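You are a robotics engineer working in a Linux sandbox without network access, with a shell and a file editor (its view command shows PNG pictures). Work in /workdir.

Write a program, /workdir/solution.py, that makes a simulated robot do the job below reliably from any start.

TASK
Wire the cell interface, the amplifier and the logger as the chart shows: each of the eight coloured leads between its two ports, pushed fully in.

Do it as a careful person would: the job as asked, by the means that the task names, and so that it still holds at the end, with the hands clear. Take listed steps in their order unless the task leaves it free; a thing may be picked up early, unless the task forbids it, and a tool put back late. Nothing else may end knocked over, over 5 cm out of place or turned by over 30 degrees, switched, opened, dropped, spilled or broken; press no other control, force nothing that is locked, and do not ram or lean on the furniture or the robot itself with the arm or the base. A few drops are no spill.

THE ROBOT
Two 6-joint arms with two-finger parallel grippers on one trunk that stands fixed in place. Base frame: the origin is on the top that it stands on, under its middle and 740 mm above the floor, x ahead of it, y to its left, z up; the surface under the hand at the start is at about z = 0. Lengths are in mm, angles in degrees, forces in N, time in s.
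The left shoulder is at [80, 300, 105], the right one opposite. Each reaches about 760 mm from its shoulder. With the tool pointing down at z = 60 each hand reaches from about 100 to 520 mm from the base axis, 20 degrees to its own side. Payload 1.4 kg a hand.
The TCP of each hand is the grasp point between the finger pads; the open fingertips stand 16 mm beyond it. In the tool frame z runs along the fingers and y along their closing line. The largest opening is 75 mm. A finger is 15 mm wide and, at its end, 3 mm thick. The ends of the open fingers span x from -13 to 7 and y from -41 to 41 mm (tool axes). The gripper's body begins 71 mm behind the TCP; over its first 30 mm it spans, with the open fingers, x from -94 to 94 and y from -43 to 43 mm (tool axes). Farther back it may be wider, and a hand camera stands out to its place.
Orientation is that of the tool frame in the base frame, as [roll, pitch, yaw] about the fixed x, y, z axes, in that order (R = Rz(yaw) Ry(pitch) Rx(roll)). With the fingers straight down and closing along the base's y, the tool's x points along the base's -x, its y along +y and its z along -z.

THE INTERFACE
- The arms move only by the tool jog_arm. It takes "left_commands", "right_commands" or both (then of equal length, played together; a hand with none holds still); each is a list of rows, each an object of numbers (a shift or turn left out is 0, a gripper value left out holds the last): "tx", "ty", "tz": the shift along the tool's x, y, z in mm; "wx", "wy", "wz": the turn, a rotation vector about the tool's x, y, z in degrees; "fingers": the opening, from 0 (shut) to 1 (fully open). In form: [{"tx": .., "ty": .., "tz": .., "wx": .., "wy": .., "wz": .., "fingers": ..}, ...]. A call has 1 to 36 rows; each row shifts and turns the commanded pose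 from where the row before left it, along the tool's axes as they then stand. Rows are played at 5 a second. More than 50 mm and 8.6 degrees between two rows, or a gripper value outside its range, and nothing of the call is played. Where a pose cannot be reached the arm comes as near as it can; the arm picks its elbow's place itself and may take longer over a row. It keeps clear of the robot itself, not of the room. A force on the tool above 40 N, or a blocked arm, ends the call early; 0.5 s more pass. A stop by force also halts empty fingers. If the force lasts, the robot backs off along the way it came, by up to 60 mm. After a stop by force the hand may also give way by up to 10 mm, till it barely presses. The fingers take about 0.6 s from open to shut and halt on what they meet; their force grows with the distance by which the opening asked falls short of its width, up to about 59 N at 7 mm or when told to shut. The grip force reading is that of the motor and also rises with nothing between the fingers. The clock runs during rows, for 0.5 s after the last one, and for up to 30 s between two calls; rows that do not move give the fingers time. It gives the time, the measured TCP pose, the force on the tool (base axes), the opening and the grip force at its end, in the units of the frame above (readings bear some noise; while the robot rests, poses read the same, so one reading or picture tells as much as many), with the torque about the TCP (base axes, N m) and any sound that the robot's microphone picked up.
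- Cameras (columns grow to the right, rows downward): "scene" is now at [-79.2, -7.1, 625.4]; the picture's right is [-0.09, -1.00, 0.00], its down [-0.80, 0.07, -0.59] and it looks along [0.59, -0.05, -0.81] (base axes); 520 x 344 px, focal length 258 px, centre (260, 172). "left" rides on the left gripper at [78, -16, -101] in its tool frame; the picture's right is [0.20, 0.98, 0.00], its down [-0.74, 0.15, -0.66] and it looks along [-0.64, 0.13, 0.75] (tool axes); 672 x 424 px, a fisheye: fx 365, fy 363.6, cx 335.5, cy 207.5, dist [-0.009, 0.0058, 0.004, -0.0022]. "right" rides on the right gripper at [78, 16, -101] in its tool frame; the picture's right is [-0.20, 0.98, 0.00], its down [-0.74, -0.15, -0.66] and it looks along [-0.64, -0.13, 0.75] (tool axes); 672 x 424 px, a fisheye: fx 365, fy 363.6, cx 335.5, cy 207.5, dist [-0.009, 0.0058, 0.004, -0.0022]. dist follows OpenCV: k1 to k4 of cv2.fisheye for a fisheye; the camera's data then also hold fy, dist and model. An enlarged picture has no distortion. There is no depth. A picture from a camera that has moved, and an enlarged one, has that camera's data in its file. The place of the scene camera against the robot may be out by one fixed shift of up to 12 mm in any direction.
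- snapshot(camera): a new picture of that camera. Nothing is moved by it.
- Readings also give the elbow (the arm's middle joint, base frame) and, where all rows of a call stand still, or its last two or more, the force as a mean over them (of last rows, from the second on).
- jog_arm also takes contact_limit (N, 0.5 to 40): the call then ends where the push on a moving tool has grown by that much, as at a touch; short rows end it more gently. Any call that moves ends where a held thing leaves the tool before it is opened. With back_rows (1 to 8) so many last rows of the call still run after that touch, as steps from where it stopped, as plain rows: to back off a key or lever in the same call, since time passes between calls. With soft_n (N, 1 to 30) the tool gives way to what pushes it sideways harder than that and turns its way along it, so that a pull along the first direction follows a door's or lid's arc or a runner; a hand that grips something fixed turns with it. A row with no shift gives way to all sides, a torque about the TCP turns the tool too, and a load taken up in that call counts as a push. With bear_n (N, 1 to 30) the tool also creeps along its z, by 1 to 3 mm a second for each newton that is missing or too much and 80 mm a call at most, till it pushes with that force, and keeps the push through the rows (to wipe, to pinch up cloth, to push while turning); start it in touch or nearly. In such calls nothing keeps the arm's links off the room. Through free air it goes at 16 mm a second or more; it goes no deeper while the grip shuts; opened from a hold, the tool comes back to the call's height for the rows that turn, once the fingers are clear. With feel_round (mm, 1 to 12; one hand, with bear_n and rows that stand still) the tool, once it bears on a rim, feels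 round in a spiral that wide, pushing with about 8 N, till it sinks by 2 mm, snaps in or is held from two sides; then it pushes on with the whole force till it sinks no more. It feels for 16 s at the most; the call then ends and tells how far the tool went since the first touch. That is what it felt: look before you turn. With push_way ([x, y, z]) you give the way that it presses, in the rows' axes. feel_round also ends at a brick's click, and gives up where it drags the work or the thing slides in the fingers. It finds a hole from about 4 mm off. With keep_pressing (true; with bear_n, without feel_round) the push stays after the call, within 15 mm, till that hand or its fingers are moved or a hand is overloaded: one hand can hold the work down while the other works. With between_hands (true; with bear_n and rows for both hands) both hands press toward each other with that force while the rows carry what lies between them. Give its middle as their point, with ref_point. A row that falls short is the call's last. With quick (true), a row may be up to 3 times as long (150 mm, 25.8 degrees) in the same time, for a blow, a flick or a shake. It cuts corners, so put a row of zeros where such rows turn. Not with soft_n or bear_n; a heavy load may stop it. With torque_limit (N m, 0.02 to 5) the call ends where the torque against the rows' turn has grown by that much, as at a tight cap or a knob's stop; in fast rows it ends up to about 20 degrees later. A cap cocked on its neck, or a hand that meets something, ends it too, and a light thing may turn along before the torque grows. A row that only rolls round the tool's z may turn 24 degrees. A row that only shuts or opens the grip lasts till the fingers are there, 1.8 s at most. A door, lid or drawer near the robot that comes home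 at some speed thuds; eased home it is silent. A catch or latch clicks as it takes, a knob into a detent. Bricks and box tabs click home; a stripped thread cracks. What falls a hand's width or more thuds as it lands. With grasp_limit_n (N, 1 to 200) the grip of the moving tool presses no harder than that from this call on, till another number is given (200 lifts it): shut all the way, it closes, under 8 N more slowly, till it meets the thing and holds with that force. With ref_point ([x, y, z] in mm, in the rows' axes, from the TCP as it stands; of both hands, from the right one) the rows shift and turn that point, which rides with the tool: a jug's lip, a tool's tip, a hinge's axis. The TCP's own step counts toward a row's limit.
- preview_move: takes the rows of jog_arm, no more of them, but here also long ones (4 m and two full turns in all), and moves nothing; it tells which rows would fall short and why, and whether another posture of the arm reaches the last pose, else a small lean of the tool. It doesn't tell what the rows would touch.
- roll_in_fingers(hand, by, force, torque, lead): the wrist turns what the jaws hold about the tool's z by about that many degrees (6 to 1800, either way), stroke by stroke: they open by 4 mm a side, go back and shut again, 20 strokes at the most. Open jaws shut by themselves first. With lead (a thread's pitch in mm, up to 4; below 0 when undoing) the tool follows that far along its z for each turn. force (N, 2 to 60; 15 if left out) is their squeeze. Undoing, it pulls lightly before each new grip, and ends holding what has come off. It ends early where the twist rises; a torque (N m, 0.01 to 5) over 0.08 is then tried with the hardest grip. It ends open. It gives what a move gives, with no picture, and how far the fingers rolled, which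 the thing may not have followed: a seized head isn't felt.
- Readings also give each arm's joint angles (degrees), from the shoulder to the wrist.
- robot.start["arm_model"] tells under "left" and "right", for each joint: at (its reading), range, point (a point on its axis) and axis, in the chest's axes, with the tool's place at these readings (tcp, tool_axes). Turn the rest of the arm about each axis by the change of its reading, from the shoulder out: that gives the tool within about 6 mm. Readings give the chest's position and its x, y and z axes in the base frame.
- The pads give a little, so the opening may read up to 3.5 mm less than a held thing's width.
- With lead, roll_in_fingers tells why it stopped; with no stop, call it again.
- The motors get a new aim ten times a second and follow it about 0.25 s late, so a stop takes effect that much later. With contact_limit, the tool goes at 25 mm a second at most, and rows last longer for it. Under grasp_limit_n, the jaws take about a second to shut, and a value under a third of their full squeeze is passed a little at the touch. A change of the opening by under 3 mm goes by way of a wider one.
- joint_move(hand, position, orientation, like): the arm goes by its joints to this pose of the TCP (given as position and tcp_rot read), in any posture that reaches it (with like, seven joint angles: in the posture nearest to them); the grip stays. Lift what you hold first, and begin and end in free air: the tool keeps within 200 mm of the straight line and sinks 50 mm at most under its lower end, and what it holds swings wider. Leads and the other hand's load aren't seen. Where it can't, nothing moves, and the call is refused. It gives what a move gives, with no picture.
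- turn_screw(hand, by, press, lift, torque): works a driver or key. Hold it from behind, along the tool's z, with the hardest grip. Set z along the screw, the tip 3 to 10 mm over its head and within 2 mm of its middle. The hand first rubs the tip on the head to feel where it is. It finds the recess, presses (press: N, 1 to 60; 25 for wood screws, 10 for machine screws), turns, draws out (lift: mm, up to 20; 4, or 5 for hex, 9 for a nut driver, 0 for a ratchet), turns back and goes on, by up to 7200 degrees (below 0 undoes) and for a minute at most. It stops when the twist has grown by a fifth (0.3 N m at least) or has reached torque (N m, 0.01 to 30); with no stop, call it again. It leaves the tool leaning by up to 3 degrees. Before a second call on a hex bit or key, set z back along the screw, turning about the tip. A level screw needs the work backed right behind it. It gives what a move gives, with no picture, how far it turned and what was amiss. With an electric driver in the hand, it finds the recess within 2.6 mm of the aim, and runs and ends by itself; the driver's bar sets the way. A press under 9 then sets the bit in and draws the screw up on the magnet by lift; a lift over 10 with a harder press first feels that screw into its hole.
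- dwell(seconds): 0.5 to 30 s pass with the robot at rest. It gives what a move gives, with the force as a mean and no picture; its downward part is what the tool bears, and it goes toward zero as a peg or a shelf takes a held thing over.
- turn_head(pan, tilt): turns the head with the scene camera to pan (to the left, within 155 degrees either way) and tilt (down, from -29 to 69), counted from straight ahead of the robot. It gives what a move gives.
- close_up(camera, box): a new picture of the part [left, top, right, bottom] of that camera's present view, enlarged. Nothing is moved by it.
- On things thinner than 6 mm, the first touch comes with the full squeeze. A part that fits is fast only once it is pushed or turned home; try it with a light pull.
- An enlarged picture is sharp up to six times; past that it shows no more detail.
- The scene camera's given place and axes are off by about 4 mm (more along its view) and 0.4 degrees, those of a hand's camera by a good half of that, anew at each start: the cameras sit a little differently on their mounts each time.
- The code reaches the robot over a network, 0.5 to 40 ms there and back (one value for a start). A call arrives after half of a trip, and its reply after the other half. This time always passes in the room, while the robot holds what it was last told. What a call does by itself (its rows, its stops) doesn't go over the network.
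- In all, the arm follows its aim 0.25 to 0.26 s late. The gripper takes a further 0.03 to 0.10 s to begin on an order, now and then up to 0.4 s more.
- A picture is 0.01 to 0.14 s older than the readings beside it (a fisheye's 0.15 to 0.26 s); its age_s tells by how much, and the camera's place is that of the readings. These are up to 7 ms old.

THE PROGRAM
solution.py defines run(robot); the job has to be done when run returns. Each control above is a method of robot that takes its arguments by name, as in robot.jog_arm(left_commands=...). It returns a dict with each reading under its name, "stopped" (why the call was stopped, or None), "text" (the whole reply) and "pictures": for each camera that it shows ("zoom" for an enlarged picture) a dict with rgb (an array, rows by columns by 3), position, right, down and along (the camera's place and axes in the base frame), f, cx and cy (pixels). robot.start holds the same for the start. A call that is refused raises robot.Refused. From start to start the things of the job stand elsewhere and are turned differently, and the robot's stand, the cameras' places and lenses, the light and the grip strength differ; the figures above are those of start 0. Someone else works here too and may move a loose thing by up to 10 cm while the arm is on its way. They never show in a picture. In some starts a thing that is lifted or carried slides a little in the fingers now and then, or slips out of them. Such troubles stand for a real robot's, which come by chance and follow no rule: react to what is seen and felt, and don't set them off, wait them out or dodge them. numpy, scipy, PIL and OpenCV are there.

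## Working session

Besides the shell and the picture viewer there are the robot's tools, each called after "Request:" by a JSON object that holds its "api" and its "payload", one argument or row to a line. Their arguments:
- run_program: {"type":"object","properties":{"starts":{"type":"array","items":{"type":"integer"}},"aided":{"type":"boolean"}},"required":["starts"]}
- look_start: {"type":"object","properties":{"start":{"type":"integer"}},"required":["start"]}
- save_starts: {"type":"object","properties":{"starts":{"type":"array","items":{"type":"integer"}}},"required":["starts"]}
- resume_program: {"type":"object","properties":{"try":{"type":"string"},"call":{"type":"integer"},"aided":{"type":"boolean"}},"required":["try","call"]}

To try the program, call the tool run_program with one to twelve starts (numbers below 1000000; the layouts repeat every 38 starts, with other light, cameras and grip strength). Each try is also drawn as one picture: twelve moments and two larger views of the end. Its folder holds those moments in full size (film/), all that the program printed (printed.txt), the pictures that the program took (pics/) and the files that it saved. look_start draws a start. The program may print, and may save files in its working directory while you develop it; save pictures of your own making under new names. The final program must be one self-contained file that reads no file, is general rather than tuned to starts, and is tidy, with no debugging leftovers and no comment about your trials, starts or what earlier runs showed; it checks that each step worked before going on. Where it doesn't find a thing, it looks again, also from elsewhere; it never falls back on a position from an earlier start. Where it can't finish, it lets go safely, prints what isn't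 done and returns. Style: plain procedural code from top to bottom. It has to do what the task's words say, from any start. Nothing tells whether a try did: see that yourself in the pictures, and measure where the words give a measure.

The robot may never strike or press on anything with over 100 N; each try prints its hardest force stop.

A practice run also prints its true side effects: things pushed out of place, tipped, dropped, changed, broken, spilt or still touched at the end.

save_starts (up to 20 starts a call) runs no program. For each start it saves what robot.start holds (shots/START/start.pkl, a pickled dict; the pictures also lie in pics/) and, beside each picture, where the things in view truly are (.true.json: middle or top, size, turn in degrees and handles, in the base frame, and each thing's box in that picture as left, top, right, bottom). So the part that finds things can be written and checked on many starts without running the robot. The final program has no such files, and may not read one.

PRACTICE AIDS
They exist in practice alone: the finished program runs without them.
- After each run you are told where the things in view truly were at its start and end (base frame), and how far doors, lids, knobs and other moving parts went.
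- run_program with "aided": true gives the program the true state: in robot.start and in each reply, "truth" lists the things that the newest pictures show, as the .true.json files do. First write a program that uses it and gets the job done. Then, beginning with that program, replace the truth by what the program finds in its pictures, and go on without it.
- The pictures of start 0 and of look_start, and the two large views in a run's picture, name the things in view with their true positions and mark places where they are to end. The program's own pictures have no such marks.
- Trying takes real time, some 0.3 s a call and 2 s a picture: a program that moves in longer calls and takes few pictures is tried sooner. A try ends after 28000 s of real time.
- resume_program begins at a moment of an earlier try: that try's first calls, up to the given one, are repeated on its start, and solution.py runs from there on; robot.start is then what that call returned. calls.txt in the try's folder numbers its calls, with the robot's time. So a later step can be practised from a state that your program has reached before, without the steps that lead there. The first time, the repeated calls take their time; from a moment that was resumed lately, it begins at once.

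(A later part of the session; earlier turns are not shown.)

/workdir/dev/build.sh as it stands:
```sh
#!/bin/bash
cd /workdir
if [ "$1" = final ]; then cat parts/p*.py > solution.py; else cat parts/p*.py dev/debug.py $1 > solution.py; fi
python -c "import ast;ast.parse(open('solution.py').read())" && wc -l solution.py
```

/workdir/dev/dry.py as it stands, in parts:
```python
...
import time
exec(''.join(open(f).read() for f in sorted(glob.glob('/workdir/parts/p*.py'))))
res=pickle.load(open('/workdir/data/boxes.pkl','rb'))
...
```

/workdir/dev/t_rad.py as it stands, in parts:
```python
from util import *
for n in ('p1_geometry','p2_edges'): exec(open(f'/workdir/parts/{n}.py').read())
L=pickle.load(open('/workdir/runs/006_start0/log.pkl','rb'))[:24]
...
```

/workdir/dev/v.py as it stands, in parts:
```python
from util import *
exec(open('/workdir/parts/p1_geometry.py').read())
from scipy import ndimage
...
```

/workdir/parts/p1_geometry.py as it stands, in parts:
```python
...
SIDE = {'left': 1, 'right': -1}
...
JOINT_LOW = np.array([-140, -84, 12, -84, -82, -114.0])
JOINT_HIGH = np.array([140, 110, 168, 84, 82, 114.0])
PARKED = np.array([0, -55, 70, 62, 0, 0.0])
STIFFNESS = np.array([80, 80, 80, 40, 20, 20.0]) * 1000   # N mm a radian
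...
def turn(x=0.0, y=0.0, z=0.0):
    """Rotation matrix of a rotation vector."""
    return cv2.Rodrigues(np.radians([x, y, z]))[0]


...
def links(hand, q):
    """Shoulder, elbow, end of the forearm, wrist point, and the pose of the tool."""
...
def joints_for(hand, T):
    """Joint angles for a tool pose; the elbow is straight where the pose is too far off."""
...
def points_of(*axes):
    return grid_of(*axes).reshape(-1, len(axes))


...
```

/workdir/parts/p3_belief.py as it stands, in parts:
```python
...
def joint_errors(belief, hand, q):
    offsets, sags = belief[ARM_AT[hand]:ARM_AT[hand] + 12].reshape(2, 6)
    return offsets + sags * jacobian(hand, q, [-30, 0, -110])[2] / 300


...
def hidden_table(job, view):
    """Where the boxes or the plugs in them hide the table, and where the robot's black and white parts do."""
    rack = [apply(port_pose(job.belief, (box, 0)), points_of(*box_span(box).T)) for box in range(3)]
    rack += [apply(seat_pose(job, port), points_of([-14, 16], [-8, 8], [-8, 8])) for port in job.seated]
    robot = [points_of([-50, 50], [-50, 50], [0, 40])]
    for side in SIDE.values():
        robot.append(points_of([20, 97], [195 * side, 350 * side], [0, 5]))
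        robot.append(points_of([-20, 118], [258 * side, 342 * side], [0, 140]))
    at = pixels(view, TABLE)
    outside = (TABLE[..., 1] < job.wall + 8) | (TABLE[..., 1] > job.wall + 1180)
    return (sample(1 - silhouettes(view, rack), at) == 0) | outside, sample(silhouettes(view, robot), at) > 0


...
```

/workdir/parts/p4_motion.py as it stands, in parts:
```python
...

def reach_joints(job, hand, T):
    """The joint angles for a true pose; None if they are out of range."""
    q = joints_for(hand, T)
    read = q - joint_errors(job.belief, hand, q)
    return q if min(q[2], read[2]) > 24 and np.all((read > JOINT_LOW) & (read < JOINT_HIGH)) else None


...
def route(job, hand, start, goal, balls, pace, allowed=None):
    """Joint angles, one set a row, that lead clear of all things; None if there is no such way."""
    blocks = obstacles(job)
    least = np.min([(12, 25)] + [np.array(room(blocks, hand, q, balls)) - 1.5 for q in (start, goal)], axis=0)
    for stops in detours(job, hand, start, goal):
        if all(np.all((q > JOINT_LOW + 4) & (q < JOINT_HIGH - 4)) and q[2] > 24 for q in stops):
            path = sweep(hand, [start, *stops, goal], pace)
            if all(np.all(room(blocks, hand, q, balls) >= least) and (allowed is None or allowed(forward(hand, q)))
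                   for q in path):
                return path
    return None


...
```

```bash
cd /workdir && cat parts/p6_plan.py dev/debug.py
```

```text
# ---------------------------------------------------------------- choosing the next step

PLUGGING_GRASPS = [(twist, LEAN) for twist in (0, 12, -12, 24, -24)]
ANY_GRASPS = [(twist + back, lean) for twist in (0, 14, -14, 28, -28) for lean in (LEAN, 22, 4) for back in (0, 180)]


def usable_grasps(job, blocks, hand, plug, grasps):
    for twist, lean in grasps:
        T = grasp_pose(plug, twist, lean)
        if fits(job, blocks, hand, [T, hover(T)], hand_balls(hand, opening_for(twist), None), 4.0):
            yield twist, lean


def hands_for(job, blocks, port):
    T = port_pose(job.belief, port)
    poses = [plug @ inverse(USUAL_GRIP) for plug in (staged(T), at_depth(T, FULL_DEPTH + 12))]
    return [hand for hand in SIDE if all(reach_joints(job, hand, T) is not None for T in poses)
            and fits(job, blocks, hand, poses[:1], hand_balls(hand, 24, None))]


def clutter(leads, colour, plug):
    """The share of a plug's surroundings that other leads cover."""
    points = apply(plug, points_of(steps(16, 2), steps(16, 2), [0]))
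    return sum(on_table(mask, points).mean() for other, mask in leads.items() if other != colour)


def from_panels(job, point):
    """How far a point lies in front of the rack."""
    local = [apply(inverse(port_pose(job.belief, (box, 0))), point) - box_span(box).mean(0) for box in range(3)]
    return min(np.linalg.norm(np.maximum(abs(at) - np.diff(box_span(box), axis=0)[0] / 2, 0)[:2])
               for box, at in enumerate(local))


def anchor_of(job, colour):
    """Where the lead leaves its plug that is already in; None if neither is."""
    return next((apply(seat_pose(job, port), [TAIL, 0, 0]) for port in CHART[colour] if port in job.seated), None)


def dragged(plug, stops):
    """Where a plug comes to lie when the other end of its lead is carried through the stops."""
    tail, heading = apply(plug, [TAIL, 0, 0])[:2], heading_of(plug)
    ends = [apply(stop, [TAIL, 0, 0])[:2] for stop in stops]
    for end in np.concatenate([np.linspace(a, b, 15) for a, b in zip(ends, ends[1:])]):
        away = tail - end
        if np.linalg.norm(away) > CABLE + 5:
            tail, heading = end + away / np.linalg.norm(away) * (CABLE + 5), np.degrees(np.arctan2(away[1], away[0]))
    return level_pose([*tail, HALF], heading) @ pose(place=[-TAIL, 0, 0])


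def awkwardness(job, blocks, leads, colour, plug, hands):
    """What it will cost to take a plug at this pose to a port that these hands reach."""
    cost = 500 * clutter(leads, colour, plug) + 1.5 * max(0, 120 - from_panels(job, plug[:3, 3]))
    twists = [abs(grasp[0]) for hand in hands for grasp in usable_grasps(job, blocks, hand, plug, PLUGGING_GRASPS)]
    if twists:
        return cost + 2 * min(twists)
    movable = any(next(usable_grasps(job, blocks, hand, plug, ANY_GRASPS), None) for hand in SIDE)
    return cost + (130 if movable else 500)


def free_spot(job, blocks, leads, colour, hand, grip, near, takers):
    """A free place where this hand can lay a plug down and one of the takers can take it up for plugging."""
    anchor, spots = anchor_of(job, colour), []
    for x, y, heading in points_of(np.arange(170, 330, 25), np.arange(-400, 401, 25), steps(90, 30)):
        spot = level_pose([x, y, HALF], heading)
        if anchor is None or np.linalg.norm(apply(spot, [TAIL, 0, 0]) - anchor) < CABLE - 35:
            turned = abs((heading - heading_of(near) + 180) % 360 - 180)
            spots.append((0.2 * np.linalg.norm(spot[:3, 3] - near[:3, 3]) + 0.3 * turned, spot))
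    spots = [(cost + 900 * clutter(leads, colour, spot) + 2 * max(0, 130 - from_panels(job, spot[:3, 3])), spot)
             for cost, spot in spots]
    for _, spot in sorted(spots, key=lambda pair: pair[0]):
        T = spot @ inverse(grip)
        if fits(job, blocks, hand, [T, hover(T)], hand_balls(hand, 28, None), 10) and any(
                all(next(usable_grasps(job, blocks, taker, spot @ pose(turn(z=off)), PLUGGING_GRASPS[:1]), None)
                    for off in (-25, 25)) for taker in takers):
            return spot
    return None


def plugging_steps(job, blocks, leads, plug, other, hands):
    """The ways to take a plug straight to one of its ports. other: the lead's other loose plug, if seen."""
    ports = [port for port in CHART[plug.colour] if port not in job.seated]
    for port in ports:
        goal = staged(port_pose(job.belief, port))
        for hand in hands[port]:
            ways = [(0, [])]
            if len(ports) == 2 and other is None:
                ways = [(300 - 0.3 * np.linalg.norm(goal[:3, 3] - plug.pose[:3, 3]), [])]
            elif len(ports) == 2:
                rest = hands[ports[1 - ports.index(port)]]
                lanes = [level_pose([x, goal[1, 3], 60], heading_of(plug.pose) / 3) for x in (260, 200)]
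                ways = []
                for stops in [[]] + [[lane] for lane in lanes if fits(
                        job, blocks, hand, [lane @ inverse(USUAL_GRIP)], hand_balls(hand, 14, USUAL_GRIP), 15)]:
                    after = dragged(other.pose, [plug.pose, *stops, goal])
                    ways.append((awkwardness(job, blocks, leads, plug.colour, after, rest) + 25 * len(stops)
                                 + 0.1 * np.linalg.norm(after[:3, 3] - other.pose[:3, 3])
                                 + 0.15 * max(0, CABLE - np.linalg.norm(after[:3, 3] - goal[:3, 3])), stops))
            cost, stops = min(ways, key=lambda way: way[0])
            for twist, lean in usable_grasps(job, blocks, hand, plug.pose, PLUGGING_GRASPS):
                yield SimpleNamespace(cost=cost + 2 * abs(twist), plug=plug, hand=hand, twist=twist, lean=lean,
                                      port=port, stops=stops)


def moving_steps(job, blocks, plug):
    """The ways to take a plug up only to lay it somewhere better."""
    for hand in SIDE:
        for twist, lean in usable_grasps(job, blocks, hand, plug.pose, ANY_GRASPS):
            cost = 260 + 2 * abs((twist + 90) % 180 - 90) + 0.3 * (LEAN - lean)
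            yield SimpleNamespace(cost=cost, plug=plug, hand=hand, twist=twist, lean=lean, port=None)


def choose_step(job, plugs, leads):
    """A begun lead comes first, then those nearest to the rack, where the finished ones will lie."""
    blocks, options = obstacles(job), []
    hands = {port: hands_for(job, blocks, port) for ports in CHART.values() for port in ports if port not in job.seated}
    turns = {}
    for colour in {plug.colour for plug in plugs}:
        waiting = 0 if anchor_of(job, colour) is not None else 1000 - 1.5 * np.average(TABLE[..., 0], weights=leads[colour])
        turns[colour] = waiting + 120 * job.failures[colour]
    for colour in sorted(turns, key=turns.get):
        if options and turns[colour] > min(option.cost for option in options):
            break
        own = [plug for plug in plugs if plug.colour == colour]
        for plug in own:
            other = next((second for second in own if second is not plug), None)
            for option in [*plugging_steps(job, blocks, leads, plug, other, hands), *moving_steps(job, blocks, plug)]:
                option.cost += (turns[colour] + 500 * clutter(leads, colour, plug.pose)
                                + job.chance.uniform(0, 1 + 60 * job.failures[colour]))
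                options.append(option)
    for option in sorted(options, key=lambda option: option.cost):
        plug = option.plug
        option.takers = {hand for port in CHART[plug.colour] for hand in hands.get(port, ())}
        if option.port is None:
            grip = grip_after(plug.pose, option.twist, grasp_pose(plug.pose, option.twist, option.lean))
            option.spot = free_spot(job, blocks, leads, plug.colour, option.hand, grip, plug.pose, option.takers)
        if option.port is not None or option.spot is not None:
            return option
    return None


# ---------------------------------------------------------------- the job

def get_ready(job):
    """Lifts both arms out of the head's view, and finds the cameras' mounts, the wall and the boxes."""
    for hand in SIDE:
        raised = tool_pose(job.aim[hand][:3, 3] + [-20, 0, 65], 0, 20)
        path = sweep(hand, [joints_for(hand, job.aim[hand]), joints_for(hand, raised), PARKED], 42)
        play(job, hand, [forward(hand, q) for q in path], 48, FULL_OPENING, rest=2)
        measure_mount(job, hand)
    for pan, tilt in ((0, 60), (0, 48), (15, 55), (-15, 55)):
        job.robot.turn_head(pan=pan, tilt=tilt)
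        view = table_view(job)
        boxes = find_boxes(view)
        if boxes:
            break
    else:
        raise Trouble('the three boxes were not found')
    for box, T in boxes.items():
        job.belief[BOXES_AT + 3 * box:][:3] = *T[:2, 3], heading_of(T)
    for box, T in boxes.items():
        seen, information, _ = fit_edges(view, T, disc_outline(range(PORTS[box])), (4, 3, 2, 2), (15, 15, 15, 1, 1, 5))
        learn(job, view, (box, 0), seen, information)
    job.wall = find_wall(view)
    return view


def calibrate(job, hand, sights):
    """Looks at ports from several postures, the first from afar, to learn how the arm is off its readings."""
    first = True
    for port, heading, lean, distance in sights:
        ahead = np.array([78, 0, -101]) + distance * np.array([-0.39, 0, 0.92])
        T = tool_pose(port_pose(job.belief, port)[:3, 3], heading, lean) @ pose(place=-ahead)
        if not fits(job, obstacles(job), hand, [T], hand_balls(hand, 0, None), 25):
            continue
        try:
            travel(job, hand, [T], 0)
            picture = hand_view(job, hand, ahead, 200 if first else 160)
            learn(job, picture, port, *sight_port(job, picture, port, port_pose(job.belief, port), 39 if first else 10))
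            first = False
        except Trouble as trouble:
            print(f'calibrating the {hand} arm: {trouble}')
    park(job, hand)
    if first:
        raise Trouble(f'the {hand} hand does not see the panels')


def withdraw(job, hand):
    """Opens the fingers, lifts the hand clear and parks it."""
    if job.reply[hand + '_gripper_width'] < 20:
        set_fingers(job, hand, 24)
    job.grip[hand] = None
    T = where(job, hand)
    if T[2, 3] < 70:
        nudge(job, hand, shifted(T, [0, 0, min(36, 75 - T[2, 3])]), 12)
    park(job, hand)
    while job.lessons:
        learn(job, *job.lessons.pop())


def do_step(job, step, leads):
    colour, hand = step.plug.colour, step.hand
    anchor = anchor_of(job, colour)
    try:
        pick(job, hand, step.plug, step.twist, step.lean, job.chance.uniform(2, 5.5) if job.failures[colour] else 3.2)
        if step.port is None:
            lay_down(job, hand, step.spot, anchor)
            job.failures[colour] += 0.3
        else:
            plug_in(job, hand, colour, step.port, step.stops, anchor)
            job.failures[colour] = 0
    except Trouble as trouble:
        print(f'{colour} lead: {trouble}')
        job.failures[colour] += 1
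        if job.grip[hand] is not None and holds_plug(job, hand):
            held = where(job, hand) @ job.grip[hand]
            spot = free_spot(job, obstacles(job), leads, colour, hand, job.grip[hand], held, step.takers)
            if spot is not None:
                lay_down(job, hand, spot, anchor)
    withdraw(job, hand)


def run(robot):
    start = robot.start
    job = SimpleNamespace(robot=robot, reply=start, aim={hand: read_pose(start, hand) for hand in SIDE},
                          belief=np.zeros(len(FIRST_DOUBT)), doubt=np.diag(np.square(FIRST_DOUBT)), lessons=[],
                          wall=None, seated={}, grip=dict.fromkeys(SIDE), failures=Counter(),
                          chance=np.random.default_rng(1))
    job.given_mount = {hand: inverse(job.aim[hand]) @ given_pose(start['pictures'][hand]) for hand in SIDE}
    job.mount = dict(job.given_mount)
    try:
        view = get_ready(job)
        calibrate(job, 'left', [((INTERFACE, 3), -10, 42, 290), ((INTERFACE, 2), 0, 35, 270), ((INTERFACE, 0), 35, 42, 190),
                                ((AMPLIFIER, 1), -40, 30, 190), ((AMPLIFIER, 3), 0, 45, 190)])
        calibrate(job, 'right', [((AMPLIFIER, 4), 15, 42, 290), ((LOGGER, 0), 0, 35, 250), ((LOGGER, 0), -30, 42, 190),
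                                 ((AMPLIFIER, 6), 40, 30, 190), ((AMPLIFIER, 3), 0, 45, 190)])
        for _ in range(45):
            view = table_view(job)
            if len(job.seated) == 2 * len(CHART):
                break
            plugs, leads = find_plugs(job, view)
            step = choose_step(job, plugs, leads)
            if step is None:
                break
            do_step(job, step, leads)
    except Trouble as trouble:
        print('stopped:', trouble)
    undone = [colour for colour, ports in CHART.items() if any(port not in job.seated for port in ports)]
    print('not done: ' + ', '.join(undone) if undone else 'all eight leads are plugged in')


# ======== development only ========
import pickle, time, traceback, os
np.set_printoptions(precision=2, suppress=True, linewidth=220)
_LOG = open('log.txt', 'w'); _N = [0]; _JOB = [None]; _CALLS = [0]; _STEP=[0]; _LAST=[None]
def _log(*a):
    job = _JOB[0]
    print('[%d t%.0f]' % (_CALLS[0], job.reply['t'] if job else 0), *a, file=_LOG, flush=True)
def _save(tag, im):
    _N[0] += 1
    cv2.imwrite('d%04d_s%02d_%s.jpg' % (_N[0], _STEP[0], tag), np.ascontiguousarray(im[..., ::-1]), [1, 88])
def _dots(im, picture, P, col):
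    for u in pixels(picture, P).clip(-999, 9999): cv2.circle(im, (int(round(u[0] * 4)), int(round(u[1] * 4))), 3, col, -1, shift=2)
def _wrap(name):
    def deco(f):
        g = globals()[name]
        globals()[name] = lambda *a, **k: f(g, *a, **k)
    return deco
_print = print
def print(*a, **k):
    _print(*a, **k)
    if 'file' not in k: _log('>>>', *a)
@_wrap('fit_edges')
def _(g, picture, start, outline, reaches, give):
    r = g(picture, start, outline, reaches, give)
    picture.setdefault('fits', []).append((apply(r[0], outline[0]), r[2])); _LAST[0]=r[2]
    return r
@_wrap('search_plug')
def _(g, picture, *a, **k):
    r = g(picture, *a, **k); picture['score'] = r[0]
    return r
_PICS = []
def _flush():
    while _PICS:
        p = _PICS.pop(0); im = (p['rgb'] * min(3, 110 / np.median(p['rgb']))).clip(0, 255).astype(np.uint8)
        for P, share in p.get('fits', []): _dots(im, p, P[::2], (0, 255, 0))
        cv2.putText(im, '%d %s %s %.2f' % (p['call'], p['by'], ' '.join('%.2f' % s for _, s in p.get('fits', [])), p.get('score', 0)), (5, 660), 0, 0.9, (255, 255, 0), 2)
        _save(p['by'], im[::-1, ::-1] if 0 else im)
        pickle.dump({k: v for k, v in p.items() if k not in ('rgb', 'fits')}, open('d%04d.pkl' % _N[0], 'wb'))
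@_wrap('hand_view')
def _(g, job, hand, point, half):
    import sys
    _flush(); p = g(job, hand, point, half); p['by'] = sys._getframe(2).f_code.co_name; p['call'] = _CALLS[0]; _PICS.append(p)
    return p
def _keep(name, args):
    _PICS[-1].setdefault('args', []).append((name, args, {k: v for k, v in vars(_JOB[0]).items() if k in ('belief', 'seated', 'mount', 'wall')} | {'seated': dict(_JOB[0].seated), 'reply': {k: v for k, v in _JOB[0].reply.items() if 'width' in k}}))
@_wrap('sight_port')
def _(g, job, picture, port, expected, reach, plugs=()):
    _keep('sight_port', (port, expected, reach, plugs))
    r = g(job, picture, port, expected, reach, plugs)
    if reach > 4: _log('  port', port, 'off', to_vector(inverse(port_pose(job.belief, port)) @ r[0]), 'share %.2f' % _LAST[0])
    return r
@_wrap('sight_lying_plug')
def _(g, job, picture, plug):
    _keep('sight_lying_plug', (plug,))
    T = g(job, picture, plug)
    _log('  lying off', to_vector(inverse(plug.pose) @ T), 'score %.2f share %.2f' % (picture['score'], _LAST[0]))
    return T
@_wrap('sight_held_plug')
def _(g, job, picture, grip, reach):
    _keep('sight_held_plug', (grip, reach))
    T = g(job, picture, grip, reach); picture['held'] = _LAST[0]
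    if reach > 4: _log('  held off', to_vector(inverse(grip) @ T), 'usual', to_vector(inverse(USUAL_GRIP) @ T), 'score %.2f share %.2f' % (picture['score'], _LAST[0]))
    return T
@_wrap('sight_both')
def _(g, job, hand, port, last, reach):
    grip = job.grip[hand]; r = g(job, hand, port, last, reach); read = read_pose(job.reply, hand); q = joints_for(hand, read)
    dq = joints_for(hand, job.aim[hand]) - q
    F = np.array(job.reply[hand + '_ft_force'])
    _log('  tip', r[3], 'rot', to_vector(inverse(r[1]) @ r[0]['tool'] @ job.grip[hand])[3:].round(1), 'slip', to_vector(inverse(grip) @ job.grip[hand])[[0, 2, 4]].round(1), 'F', (F @ r[1][:3, :3]).round(1), 'sh %.2f %.2f' % (r[0]['held'], _LAST[0]), job.reply.get('heard') or '')
    _PUSH.append((hand, q, dq, F, job.reply[hand + '_wrist_torque'], r[3], inverse(port_pose(job.belief, port)) @ r[1], r[1], _CALLS[0]))
    return r
_PUSH = []
@_wrap('seated_depth')
def _(g, job, hand, port):
    d = g(job, hand, port); _log('  seated depth', d and round(d, 2), 'share %.2f' % _LAST[0])
    return d
@_wrap('set_fingers')
def _(g, job, hand, opening):
    w = g(job, hand, opening)
    if opening == 0: _log('  shut', w, job.reply[hand + '_finger_force'], 'at', where(job, hand)[:3, 3])
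    return w
@_wrap('learn')
def _(g, job, picture, *a):
    _JOB[0] = job; g(job, picture, *a)
@_wrap('measure_mount')
def _(g, job, hand):
    _JOB[0] = job; g(job, hand); _log('mount', hand, job.mount[hand][:3, 3] - job.given_mount[hand][:3, 3])
@_wrap('calibrate')
def _(g, job, hand, *a):
    g(job, hand, *a); _log('belief', hand, job.belief[ARM_AT[hand]:][:18], 'scene', job.belief[36:42], 'boxes', job.belief[42:], 'wall', job.wall)
@_wrap('table_view')
def _(g, job):
    _flush(); _STEP[0] += 1; v = g(job); _VIEW[0] = v
    im = sample(v['rgb'], pixels(v, TABLE))[::-1, ::-1]
    _save('top', (im * min(3, 110 / np.median(im))).clip(0, 255).astype(np.uint8))
    cv2.imwrite('view%02d.jpg' % _STEP[0], v['rgb'][..., ::-1], [1, 97])
    pickle.dump(dict(view={k: x for k, x in v.items() if k != 'rgb'}, job={k: x for k, x in vars(job).items() if k not in ('robot', 'reply', 'lessons')}, call=_CALLS[0]), open('view%02d.pkl' % _STEP[0], 'wb'))
    return v
_VIEW = [None]
@_wrap('choose_step')
def _(g, job, plugs, leads):
    t = time.process_time(); s = g(job, plugs, leads)
    _log('== step', _STEP[0], 'seated', len(job.seated), 'plugs', ' '.join('%s(%.0f,%.0f,%.0f|%.2f)' % (p.colour[:3], *p.pose[:2, 3], heading_of(p.pose), p.score) for p in plugs))
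    if s: _log('   ->', s.plug.colour, s.plug.pose[:2, 3].round(), round(heading_of(s.plug.pose)), s.hand, 'grasp', s.twist, s.lean, 'cost %.0f' % s.cost, ('port %s via %s' % (s.port, [x[:2, 3].round() for x in s.stops])) if s.port else 'MOVE to %s %.0f' % (s.spot[:2, 3], heading_of(s.spot)), 'cpu %.1f' % (time.process_time() - t))
    return s
class _Robot:
    def __init__(self, robot): self.r = robot
    def __getattr__(self, name):
        f = getattr(self.r, name)
        if name in ('start', 'Refused'): return f
        def call(**k):
            _CALLS[0] += 1; r = f(**k)
            if r.get('heard') and 'snap' not in str(r['heard']): _log('heard', r['heard'])
            if name == 'jog_arm' and ('short' in r['text'] or 'reach' in r['text']): _log('TEXT', r['text'][:300].replace('\n', ' | '))
            return r
        return call
@_wrap('run')
def _(g, robot):
    t = time.time()
    try: g(_Robot(robot))
    except Exception: _log(traceback.format_exc()); raise
    finally:
        _flush(); pickle.dump(_PUSH, open('push.pkl', 'wb')); _log('end; real %.0f s, cpu %.0f s' % (time.time() - t, time.process_time()))
```

```bash
cd /workdir && dev/build.sh
```

```text
1319 solution.py
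```

Request:
{"api": "run_program", "payload": {
  "starts": [0,36,12]
}}

```text
start 0: the program ran to its end; ended at 26 s after 22 calls; force stops 0; side effects: none; picture: runs/012_start0/film.png
truly, at the start (base frame, mm): yellow lead middle [206.0, 156.0, 3.0]; yellow plug middle [223.0, 339.0, 7.0], turned -78.0 degrees; yellow plug middle [185.0, -25.0, 7.0], turned -112.0 degrees; purple lead middle [151.0, 73.0, 3.0]; purple plug middle [172.0, 256.0, 7.0], turned 147.0 degrees; purple plug middle [141.0, -110.0, 7.0], turned -177.0 degrees; white lead middle [290.0, 229.0, 3.0]; white plug middle [293.0, 412.0, 7.0], turned -70.0 degrees; white plug middle [286.0, 47.0, 7.0], turned -106.0 degrees; red lead middle [341.0, 196.0, 3.0]; red plug middle [351.0, 378.0, 7.0], turned -76.0 degrees; red plug middle [329.0, 14.0, 7.0], turned -113.0 degrees; green lead middle [174.0, -290.0, 3.0]; green plug middle [184.0, -107.0, 7.0], turned -72.0 degrees; green plug middle [163.0, -471.0, 7.0], turned -109.0 degrees; black lead middle [306.0, -171.0, 6.0]
truly, at the end (base frame, mm): yellow lead middle [206.0, 156.0, 3.0]; yellow plug middle [223.0, 339.0, 7.0], turned -78.0 degrees; yellow plug middle [185.0, -25.0, 7.0], turned -112.0 degrees; purple lead middle [151.0, 73.0, 3.0]; purple plug middle [172.0, 256.0, 7.0], turned 147.0 degrees; purple plug middle [141.0, -110.0, 7.0], turned -177.0 degrees; white lead middle [290.0, 229.0, 3.0]; white plug middle [293.0, 412.0, 7.0], turned -70.0 degrees; white plug middle [286.0, 47.0, 7.0], turned -106.0 degrees; red lead middle [341.0, 196.0, 3.0]; red plug middle [351.0, 378.0, 7.0], turned -76.0 degrees; red plug middle [329.0, 14.0, 7.0], turned -113.0 degrees; green lead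 middle [174.0, -290.0, 3.0]; green plug middle [184.0, -107.0, 7.0], turned -72.0 degrees; green plug middle [163.0, -471.0, 7.0], turned -109.0 degrees; black lead middle [306.0, -171.0, 6.0]
calibrating the left arm: the left arm fell short
calibrating the left arm: the left arm fell short
calibrating the left arm: the left arm fell short
calibrating the left arm: the left arm fell short
stopped: the left hand does not see the panels
not done: red, orange, yellow, green, blue, purple, white, black

start 36: the program ran to its end; ended at 26 s after 24 calls; force stops 0; side effects: none; picture: runs/012_start36/film.png
truly, at the start (base frame, mm): yellow lead middle [140.0, 357.0, 4.0]; yellow plug middle [111.0, 537.0, 7.0], turned -132.0 degrees; yellow plug middle [168.0, 177.0, 7.0], turned -30.0 degrees; purple lead middle [139.0, 333.0, 3.0]; purple plug middle [160.0, 514.0, 7.0], turned -85.0 degrees; purple plug middle [116.0, 152.0, 7.0], turned -115.0 degrees; white lead middle [284.0, 429.0, 3.0]; white plug middle [264.0, 611.0, 7.0], turned -63.0 degrees; white plug middle [303.0, 248.0, 7.0], turned -99.0 degrees; red lead middle [352.0, 417.0, 3.0]; red plug middle [347.0, 599.0, 7.0], turned -72.0 degrees; red plug middle [355.0, 234.0, 7.0], turned -108.0 degrees; green lead middle [227.0, 20.0, 4.0]; green plug middle [228.0, 203.0, 7.0], turned -11.0 degrees; green plug middle [223.0, -161.0, 7.0], turned -135.0 degrees; black lead middle [250.0, -89.0, 3.0]
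truly, at the end (base frame, mm): yellow lead middle [140.0, 357.0, 4.0]; yellow plug middle [168.0, 177.0, 7.0], turned -30.0 degrees; purple lead middle [139.0, 333.0, 3.0]; purple plug middle [116.0, 152.0, 7.0], turned -115.0 degrees; white lead middle [284.0, 429.0, 3.0]; white plug middle [264.0, 611.0, 7.0], turned -63.0 degrees; white plug middle [303.0, 248.0, 7.0], turned -99.0 degrees; red lead middle [352.0, 417.0, 3.0]; red plug middle [347.0, 599.0, 7.0], turned -72.0 degrees; red plug middle [355.0, 234.0, 7.0], turned -108.0 degrees; green lead middle [227.0, 20.0, 4.0]; green plug middle [228.0, 203.0, 7.0], turned -11.0 degrees; green plug middle [223.0, -161.0, 7.0], turned -135.0 degrees; black lead middle [250.0, -89.0, 3.0]; black plug middle [268.0, 93.0, 7.0], turned -75.0 degrees; black plug middle [231.0, -270.0, 7.0], turned -115.0 degrees
calibrating the left arm: the left arm fell short
calibrating the left arm: the left arm fell short
calibrating the left arm: the left arm fell short
stopped: the left arm fell short
not done: red, orange, yellow, green, blue, purple, white, black

start 12: the program ran to its end; ended at 26 s after 22 calls; force stops 0; side effects: none; picture: runs/012_start12/film.png
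truly, at the start (base frame, mm): yellow lead middle [213.0, 328.0, 6.0]; yellow plug middle [215.0, 508.0, 7.0], turned -24.0 degrees; yellow plug middle [195.0, 152.0, 7.0], turned -106.0 degrees; purple lead middle [243.0, 263.0, 3.0]; purple plug middle [249.0, 447.0, 7.0], turned 39.0 degrees; purple plug middle [221.0, 79.0, 7.0], turned 171.0 degrees; white lead middle [294.0, 293.0, 3.0]; white plug middle [285.0, 476.0, 7.0], turned -66.0 degrees; white plug middle [302.0, 111.0, 7.0], turned -103.0 degrees; red lead middle [221.0, 267.0, 5.0]; red plug middle [263.0, 92.0, 7.0], turned -93.0 degrees; green lead middle [270.0, -269.0, 3.0]; green plug middle [213.0, -96.0, 7.0], turned -51.0 degrees; green plug middle [325.0, -443.0, 7.0], turned -87.0 degrees; black lead middle [173.0, -112.0, 3.0]; black plug middle [190.0, 70.0, 7.0], turned -75.0 degrees
truly, at the end (base frame, mm): yellow lead middle [213.0, 328.0, 6.0]; yellow plug middle [215.0, 508.0, 7.0], turned -24.0 degrees; yellow plug middle [195.0, 152.0, 7.0], turned -106.0 degrees; purple lead middle [243.0, 263.0, 3.0]; purple plug middle [249.0, 447.0, 7.0], turned 39.0 degrees; purple plug middle [221.0, 79.0, 7.0], turned 171.0 degrees; white lead middle [294.0, 293.0, 3.0]; white plug middle [285.0, 476.0, 7.0], turned -66.0 degrees; white plug middle [302.0, 111.0, 7.0], turned -103.0 degrees; red lead middle [221.0, 267.0, 5.0]; red plug middle [162.0, 439.0, 7.0], turned -69.0 degrees; red plug middle [263.0, 92.0, 7.0], turned -93.0 degrees; green lead middle [270.0, -269.0, 3.0]; green plug middle [213.0, -96.0, 7.0], turned -51.0 degrees; green plug middle [325.0, -443.0, 7.0], turned -87.0 degrees; black lead middle [173.0, -112.0, 3.0]
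calibrating the left arm: the left arm fell short
calibrating the left arm: the left arm fell short
calibrating the left arm: the left arm fell short
stopped: the left hand does not see the panels
not done: red, orange, yellow, green, blue, purple, white, black
```

```bash
cd /workdir && cat runs/012_start0/log.txt; cat runs/012_start0/calls.txt | cut -c1-400; ls runs/012_start0 runs/012_start0/pics; cat runs/012_start36/log.txt
```

```text
[2 t4] mount left [-1.2   3.62  0.69]
[4 t8] mount right [-0.38  2.49 -0.58]
[15 t8] TEXT t: 17.0 | left_position: [91.9, 269.9, 366.5] | left_tcp_rot: [123.2, 51.6, 55.9] | left_ft_force: [0.2, 0.1, 3.2] | left_wrist_torque: [-0.05, 0.0, 0.06] | left_gripper_width: 0.0 | left_finger_force: 40.0 | left_joint angles: [55.3, -60.9, 0.0, 83.5, 87.5, 84.4, -35.6] | left_elbow: [-60.0, 473.1, 232.9] | left han
[16 t17] TEXT t: 18.1 | left_position: [82.3, 266.8, 347.6] | left_tcp_rot: [119.3, 42.9, 42.0] | left_ft_force: [0.4, 0.3, 2.1] | left_wrist_torque: [-0.03, -0.01, 0.01] | left_gripper_width: 0.0 | left_finger_force: 39.6 | left_joint angles: [57.4, -65.2, 0.0, 88.9, 87.7, 79.2, -47.4] | left_elbow: [-57.9, 484.9, 215.9] | left h
[16 t18] >>> calibrating the left arm: the left arm fell short
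[17 t18] TEXT t: 18.9 | left_position: [81.8, 266.8, 344.6] | left_tcp_rot: [119.8, 42.6, 40.9] | left_ft_force: [-0.4, -0.9, -3.3] | left_wrist_torque: [-0.06, -0.01, -0.02] | left_gripper_width: 0.0 | left_finger_force: 40.3 | left_joint angles: [59.1, -65.5, 0.0, 89.6, 87.8, 79.5, -47.5] | left_elbow: [-53.0, 489.0, 214.0] | le
[18 t19] TEXT t: 19.6 | left_position: [78.8, 267.2, 339.9] | left_tcp_rot: [119.2, 41.7, 39.4] | left_ft_force: [-2.6, -1.0, 3.2] | left_wrist_torque: [0.09, 0.02, -0.04] | left_gripper_width: 0.0 | left_finger_force: 40.3 | left_joint angles: [58.6, -66.8, 0.0, 90.8, 87.8, 78.4, -49.0] | left_elbow: [-55.9, 489.8, 209.1] | left 
[18 t20] >>> calibrating the left arm: the left arm fell short
[19 t20] TEXT t: 20.4 | left_position: [79.0, 266.4, 337.5] | left_tcp_rot: [119.5, 41.6, 38.0] | left_ft_force: [-1.2, -1.7, -0.6] | left_wrist_torque: [-0.02, -0.01, -0.07] | left_gripper_width: 0.0 | left_finger_force: 40.2 | left_joint angles: [60.5, -67.1, 0.0, 91.5, 87.6, 78.7, -48.9] | left_elbow: [-49.9, 494.0, 208.1] | le
[19 t20] >>> calibrating the left arm: the left arm fell short
[20 t20] TEXT t: 21.2 | left_position: [78.8, 266.9, 335.6] | left_tcp_rot: [119.5, 41.3, 37.6] | left_ft_force: [-0.1, -0.3, 0.0] | left_wrist_torque: [-0.04, -0.07, 0.02] | left_gripper_width: 0.0 | left_finger_force: 40.6 | left_joint angles: [60.6, -67.5, 0.0, 92.0, 87.6, 78.6, -49.3] | left_elbow: [-49.9, 495.0, 206.0] | left
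[21 t21] TEXT t: 21.9 | left_position: [77.8, 267.5, 334.2] | left_tcp_rot: [119.3, 41.3, 37.0] | left_ft_force: [-1.9, -1.4, 1.6] | left_wrist_torque: [0.0, -0.04, 0.0] | left_gripper_width: 0.0 | left_finger_force: 40.1 | left_joint angles: [61.1, -67.9, 0.0, 92.3, 87.6, 78.6, -49.3] | left_elbow: [-49.0, 497.0, 204.0] | left ha
[21 t22] >>> calibrating the left arm: the left arm fell short
[22 t26] >>> stopped: the left hand does not see the panels
[22 t26] >>> not done: red, orange, yellow, green, blue, purple, white, black
[22 t26] end; real 22 s, cpu 5 s
1 4.2 s jog_arm
2 4.2 s close_up
3 8.5 s jog_arm
4 8.5 s close_up
5 9.6 s turn_head
6 9.6 s snapshot
7 9.6 s close_up
8 9.7 s close_up
9 9.7 s close_up
10 9.7 s close_up
11 9.7 s close_up
12 9.7 s close_up
13 9.7 s close_up
14 9.8 s close_up
15 17.0 s jog_arm
16 18.1 s jog_arm
17 18.9 s jog_arm
18 19.6 s jog_arm
19 20.4 s jog_arm
20 21.2 s jog_arm
21 21.9 s jog_arm
22 25.6 s jog_arm
runs/012_start0:
calls.txt
d0001.pkl
d0001_s00_measure_mount.jpg
d0002.pkl
d0002_s00_measure_mount.jpg
d0003_s01_top.jpg
film
film.png
log.txt
pics
printed.txt
push.pkl
solution.py
view01.jpg
view01.pkl

runs/012_start0/pics:
000_left.json
000_left.png
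000_right.json
000_right.png
000_scene.json
000_scene.png
002_zoom.json
002_zoom.png
005_zoom.json
005_zoom.png
007_scene.json
007_scene.png
008_zoom.json
008_zoom.png
009_zoom.json
009_zoom.png
010_zoom.json
010_zoom.png
011_zoom.json
011_zoom.png
012_zoom.json
012_zoom.png
013_zoom.json
013_zoom.png
014_zoom.json
014_zoom.png
015_zoom.json
015_zoom.png
[2 t4] mount left [ 1.74  0.8  -1.69]
[4 t8] mount right [-0.92 -0.7   5.08]
[17 t8] TEXT t: 17.5 | left_position: [99.8, 311.4, 372.9] | left_tcp_rot: [-119.0, 50.3, -64.8] | left_ft_force: [0.2, -1.0, 2.9] | left_wrist_torque: [0.02, 0.0, -0.04] | left_gripper_width: 0.0 | left_finger_force: 43.0 | left_joint angles: [-46.4, -61.6, 0.0, 82.0, 87.6, 91.8, 36.6] | left_elbow: [-86.0, 146.1, 230.9] | left 
[18 t18] TEXT t: 19.0 | left_position: [84.5, 322.7, 329.1] | left_tcp_rot: [-113.4, 27.4, -38.1] | left_ft_force: [-0.7, 2.0, 2.4] | left_wrist_torque: [-0.02, 0.01, -0.03] | left_gripper_width: 0.0 | left_finger_force: 42.5 | left_joint angles: [-50.2, -72.1, 0.0, 95.6, 87.7, 102.1, 65.2] | left_elbow: [-88.2, 122.0, 185.9] | le
[18 t19] >>> calibrating the left arm: the left arm fell short
[19 t19] TEXT t: 19.9 | left_position: [84.8, 323.4, 327.1] | left_tcp_rot: [-113.8, 27.2, -37.5] | left_ft_force: [-0.1, -0.2, 0.7] | left_wrist_torque: [0.03, -0.02, -0.04] | left_gripper_width: 0.0 | left_finger_force: 43.0 | left_joint angles: [-51.0, -72.2, 0.0, 96.0, 87.7, 102.0, 65.4] | left_elbow: [-86.1, 119.9, 186.2] | l
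[20 t20] TEXT t: 20.6 | left_position: [80.4, 328.3, 320.8] | left_tcp_rot: [-113.4, 24.4, -34.5] | left_ft_force: [2.3, -1.0, 2.4] | left_wrist_torque: [0.07, -0.05, -0.12] | left_gripper_width: 0.0 | left_finger_force: 43.1 | left_joint angles: [-49.7, -73.8, 0.0, 98.1, 87.6, 104.9, 69.6] | left_elbow: [-91.0, 122.0, 178.9] | le
[20 t21] >>> calibrating the left arm: the left arm fell short
[21 t21] TEXT t: 21.4 | left_position: [80.8, 328.5, 317.8] | left_tcp_rot: [-113.6, 23.5, -34.0] | left_ft_force: [-0.7, 1.1, -2.4] | left_wrist_torque: [0.04, 0.02, 0.06] | left_gripper_width: 0.0 | left_finger_force: 42.9 | left_joint angles: [-50.0, -74.2, 0.0, 98.9, 87.7, 104.8, 70.6] | left_elbow: [-90.0, 120.8, 176.9] | lef
[22 t21] TEXT t: 22.4 | left_position: [73.0, 341.3, 317.9] | left_tcp_rot: [-112.9, 18.5, -28.9] | left_ft_force: [1.6, 0.6, 0.6] | left_wrist_torque: [0.04, -0.03, -0.03] | left_gripper_width: 0.0 | left_finger_force: 42.8 | left_joint angles: [-46.1, -74.5, 0.0, 100.1, 87.7, 111.0, 78.9] | left_elbow: [-103.1, 131.0, 176.0] | l
[22 t22] >>> calibrating the left arm: the left arm fell short
[23 t22] TEXT t: 23.7 | left_position: [70.6, 343.5, 327.5] | left_tcp_rot: [-111.5, 11.4, -19.1] | left_ft_force: [0.9, -0.3, -2.1] | left_wrist_torque: [-0.01, 0.03, -0.02] | left_gripper_width: 0.0 | left_finger_force: 43.5 | left_joint angles: [-53.1, -74.1, 0.0, 99.3, 87.4, 110.6, 86.1] | left_elbow: [-80.0, 113.0, 176.9] | l
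[24 t24] TEXT t: 25.8 | left_position: [82.0, 305.9, 350.4] | left_tcp_rot: [-99.5, -25.5, -39.3] | left_ft_force: [0.1, 0.2, -1.0] | left_wrist_torque: [-0.02, 0.04, 0.03] | left_gripper_width: 0.0 | left_finger_force: 43.1 | left_joint angles: [-36.0, -87.7, 0.0, 106.0, 80.4, 100.5, 117.4] | left_elbow: [-136.9, 156.9, 115.9] | 
[24 t26] >>> stopped: the left arm fell short
[24 t26] >>> not done: red, orange, yellow, green, blue, purple, white, black
[24 t26] end; real 24 s, cpu 5 s
```

View /workdir/runs/012_start0/film.png

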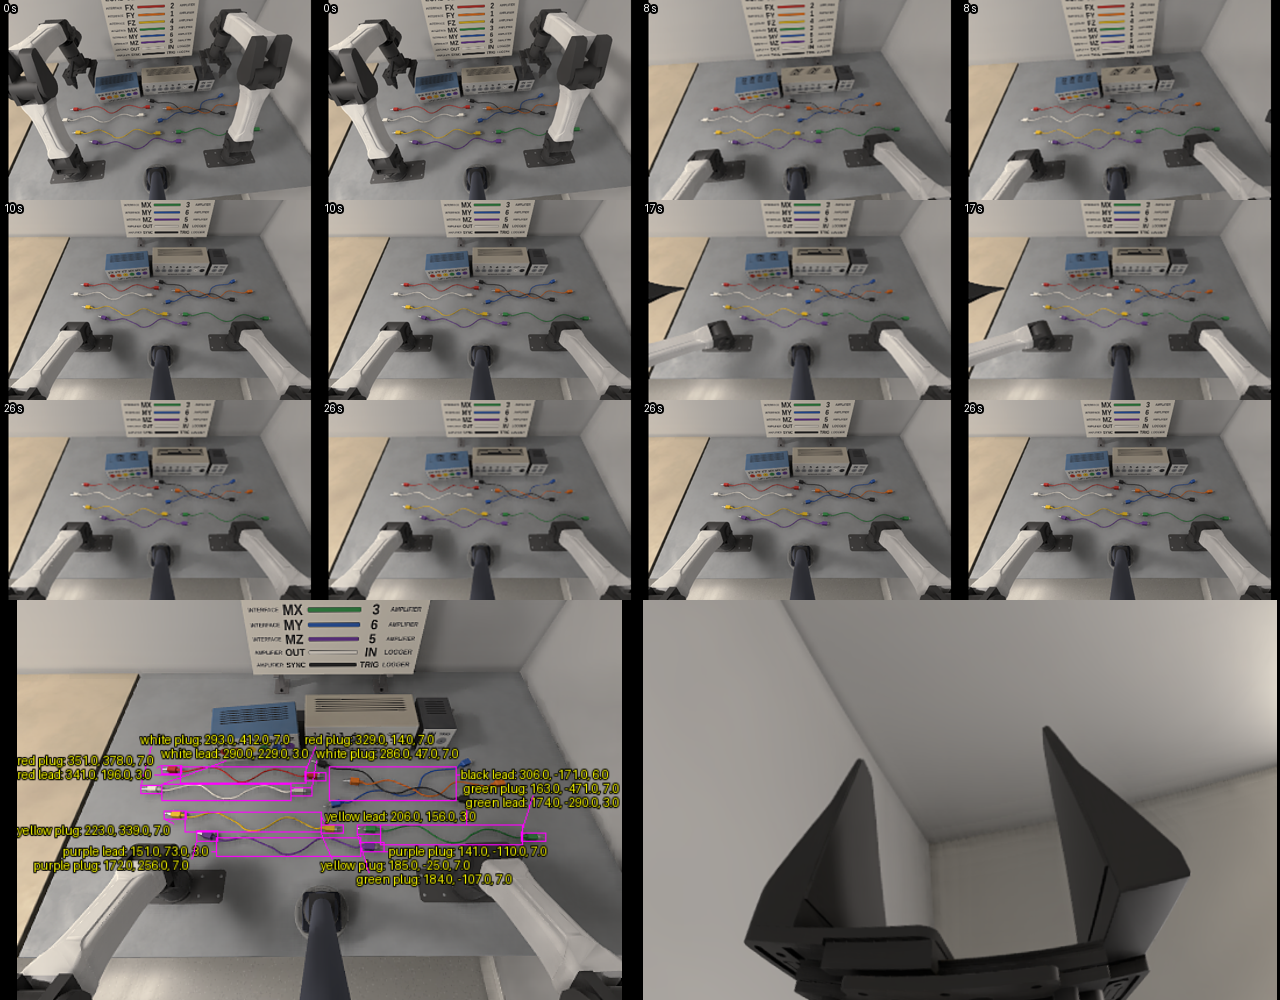

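```bash
cd /workdir && python - <<'E'
import re
def sub(f,a,b,n=1):
    s=open(f).read(); assert s.count(a)>=1,(f,a); open(f,'w').write(s.replace(a,b))
sub('parts/p1_geometry.py','PARKED = np.array([0, -55, 70, 62, 0, 0.0])','PARKED = np.array([0, -38, 100, 13, 0, 0.0])')
sub('parts/p4_motion.py','''def reach_joints(job, hand, T):
    """The joint angles for a true pose; None if they are out of range."""
    q = joints_for(hand, T)
    read = q - joint_errors(job.belief, hand, q)
    return q if min(q[2], read[2]) > 24 and np.all((read > JOINT_LOW) & (read < JOINT_HIGH)) else None
''','''def workable(hand, q, spare=0):
    """Whether the joints are in range, the elbow is bent and the wrist is well off the axis of the base."""
    out = (links(hand, q)[0][3] - links(hand, q)[0][0]) @ turn(z=q[0])[:, 0] + 20
    return q[2] > 24 and out > 45 and np.all((q > JOINT_LOW + spare) & (q < JOINT_HIGH - spare))


def reach_joints(job, hand, T):
    """The joint angles for a true pose; None if the arm cannot work there."""
    q = joints_for(hand, T)
    return q if q[2] > 24 and workable(hand, q - joint_errors(job.belief, hand, q)) else None
''')
sub('parts/p4_motion.py','''        if all(np.all((q > JOINT_LOW + 4) & (q < JOINT_HIGH - 4)) and q[2] > 24 for q in stops):''','''        if all(workable(hand, q, 4) for q in stops):''')
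sub('parts/p3_belief.py','''    for side in SIDE.values():
        robot.append(points_of([20, 97], [195 * side, 350 * side], [0, 5]))
''','''    for hand, side in SIDE.items():
        robot.append(np.concatenate([joint + points_of(*[[-38, 38]] * 3) for joint in links(hand, PARKED)[0][:2]]))
        robot.append(points_of([20, 97], [195 * side, 350 * side], [0, 5]))
''')
E
cat > dev/sub.py <<'E'
def sub(f,a,b):
    f='/workdir/parts/'+{'1':'p1_geometry','2':'p2_edges','3':'p3_belief','4':'p4_motion','5':'p5_handling','6':'p6_plan'}[str(f)]+'.py' if len(str(f))==1 else f
    s=open(f).read(); assert s.count(a)==1,(f,s.count(a),a); open(f,'w').write(s.replace(a,b))
E
cat dev/util.py; dev/build.sh
python - <<'E'
import cv2,numpy as np
ims=[cv2.imread(f'/workdir/runs/012_start{s}/d000{k}_s00_measure_mount.jpg') for s in (0,36) for k in (1,2)]
cv2.imwrite('/workdir/tmp/a.jpg',cv2.resize(np.hstack(ims),None,fx=.55,fy=.55))
E
```

```text
import sys,json,pickle,glob
sys.path.insert(0,'/workdir/dev')
import numpy as np, cv2
np.set_printoptions(precision=2,suppress=True,linewidth=200)
def load(path):
    p={k:(np.array(v) if isinstance(v,list) else v) for k,v in json.load(open(path[:-4]+'.json')).items()}
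    p['rgb']=cv2.imread(path)[:,:,::-1].copy()
    return p
def save(path,rgb): cv2.imwrite(path,np.ascontiguousarray(np.clip(rgb,0,255).astype(np.uint8)[...,::-1] if rgb.ndim==3 else np.clip(rgb,0,255).astype(np.uint8)))
def grid(ims,n,size=None):
    ims=[np.clip(i,0,255).astype(np.uint8) for i in ims]
    ims=[np.dstack([i]*3) if i.ndim==2 else i for i in ims]
    if size: ims=[cv2.resize(i,None,fx=size/max(i.shape[:2]),fy=size/max(i.shape[:2]),interpolation=cv2.INTER_AREA) for i in ims]
    h=max(i.shape[0] for i in ims); w=max(i.shape[1] for i in ims)
    out=np.zeros((h*((len(ims)+n-1)//n),w*n,3),np.uint8)
    for k,i in enumerate(ims): out[k//n*h:k//n*h+i.shape[0],k%n*w:k%n*w+i.shape[1]]=i
    return out
1325 solution.py
```

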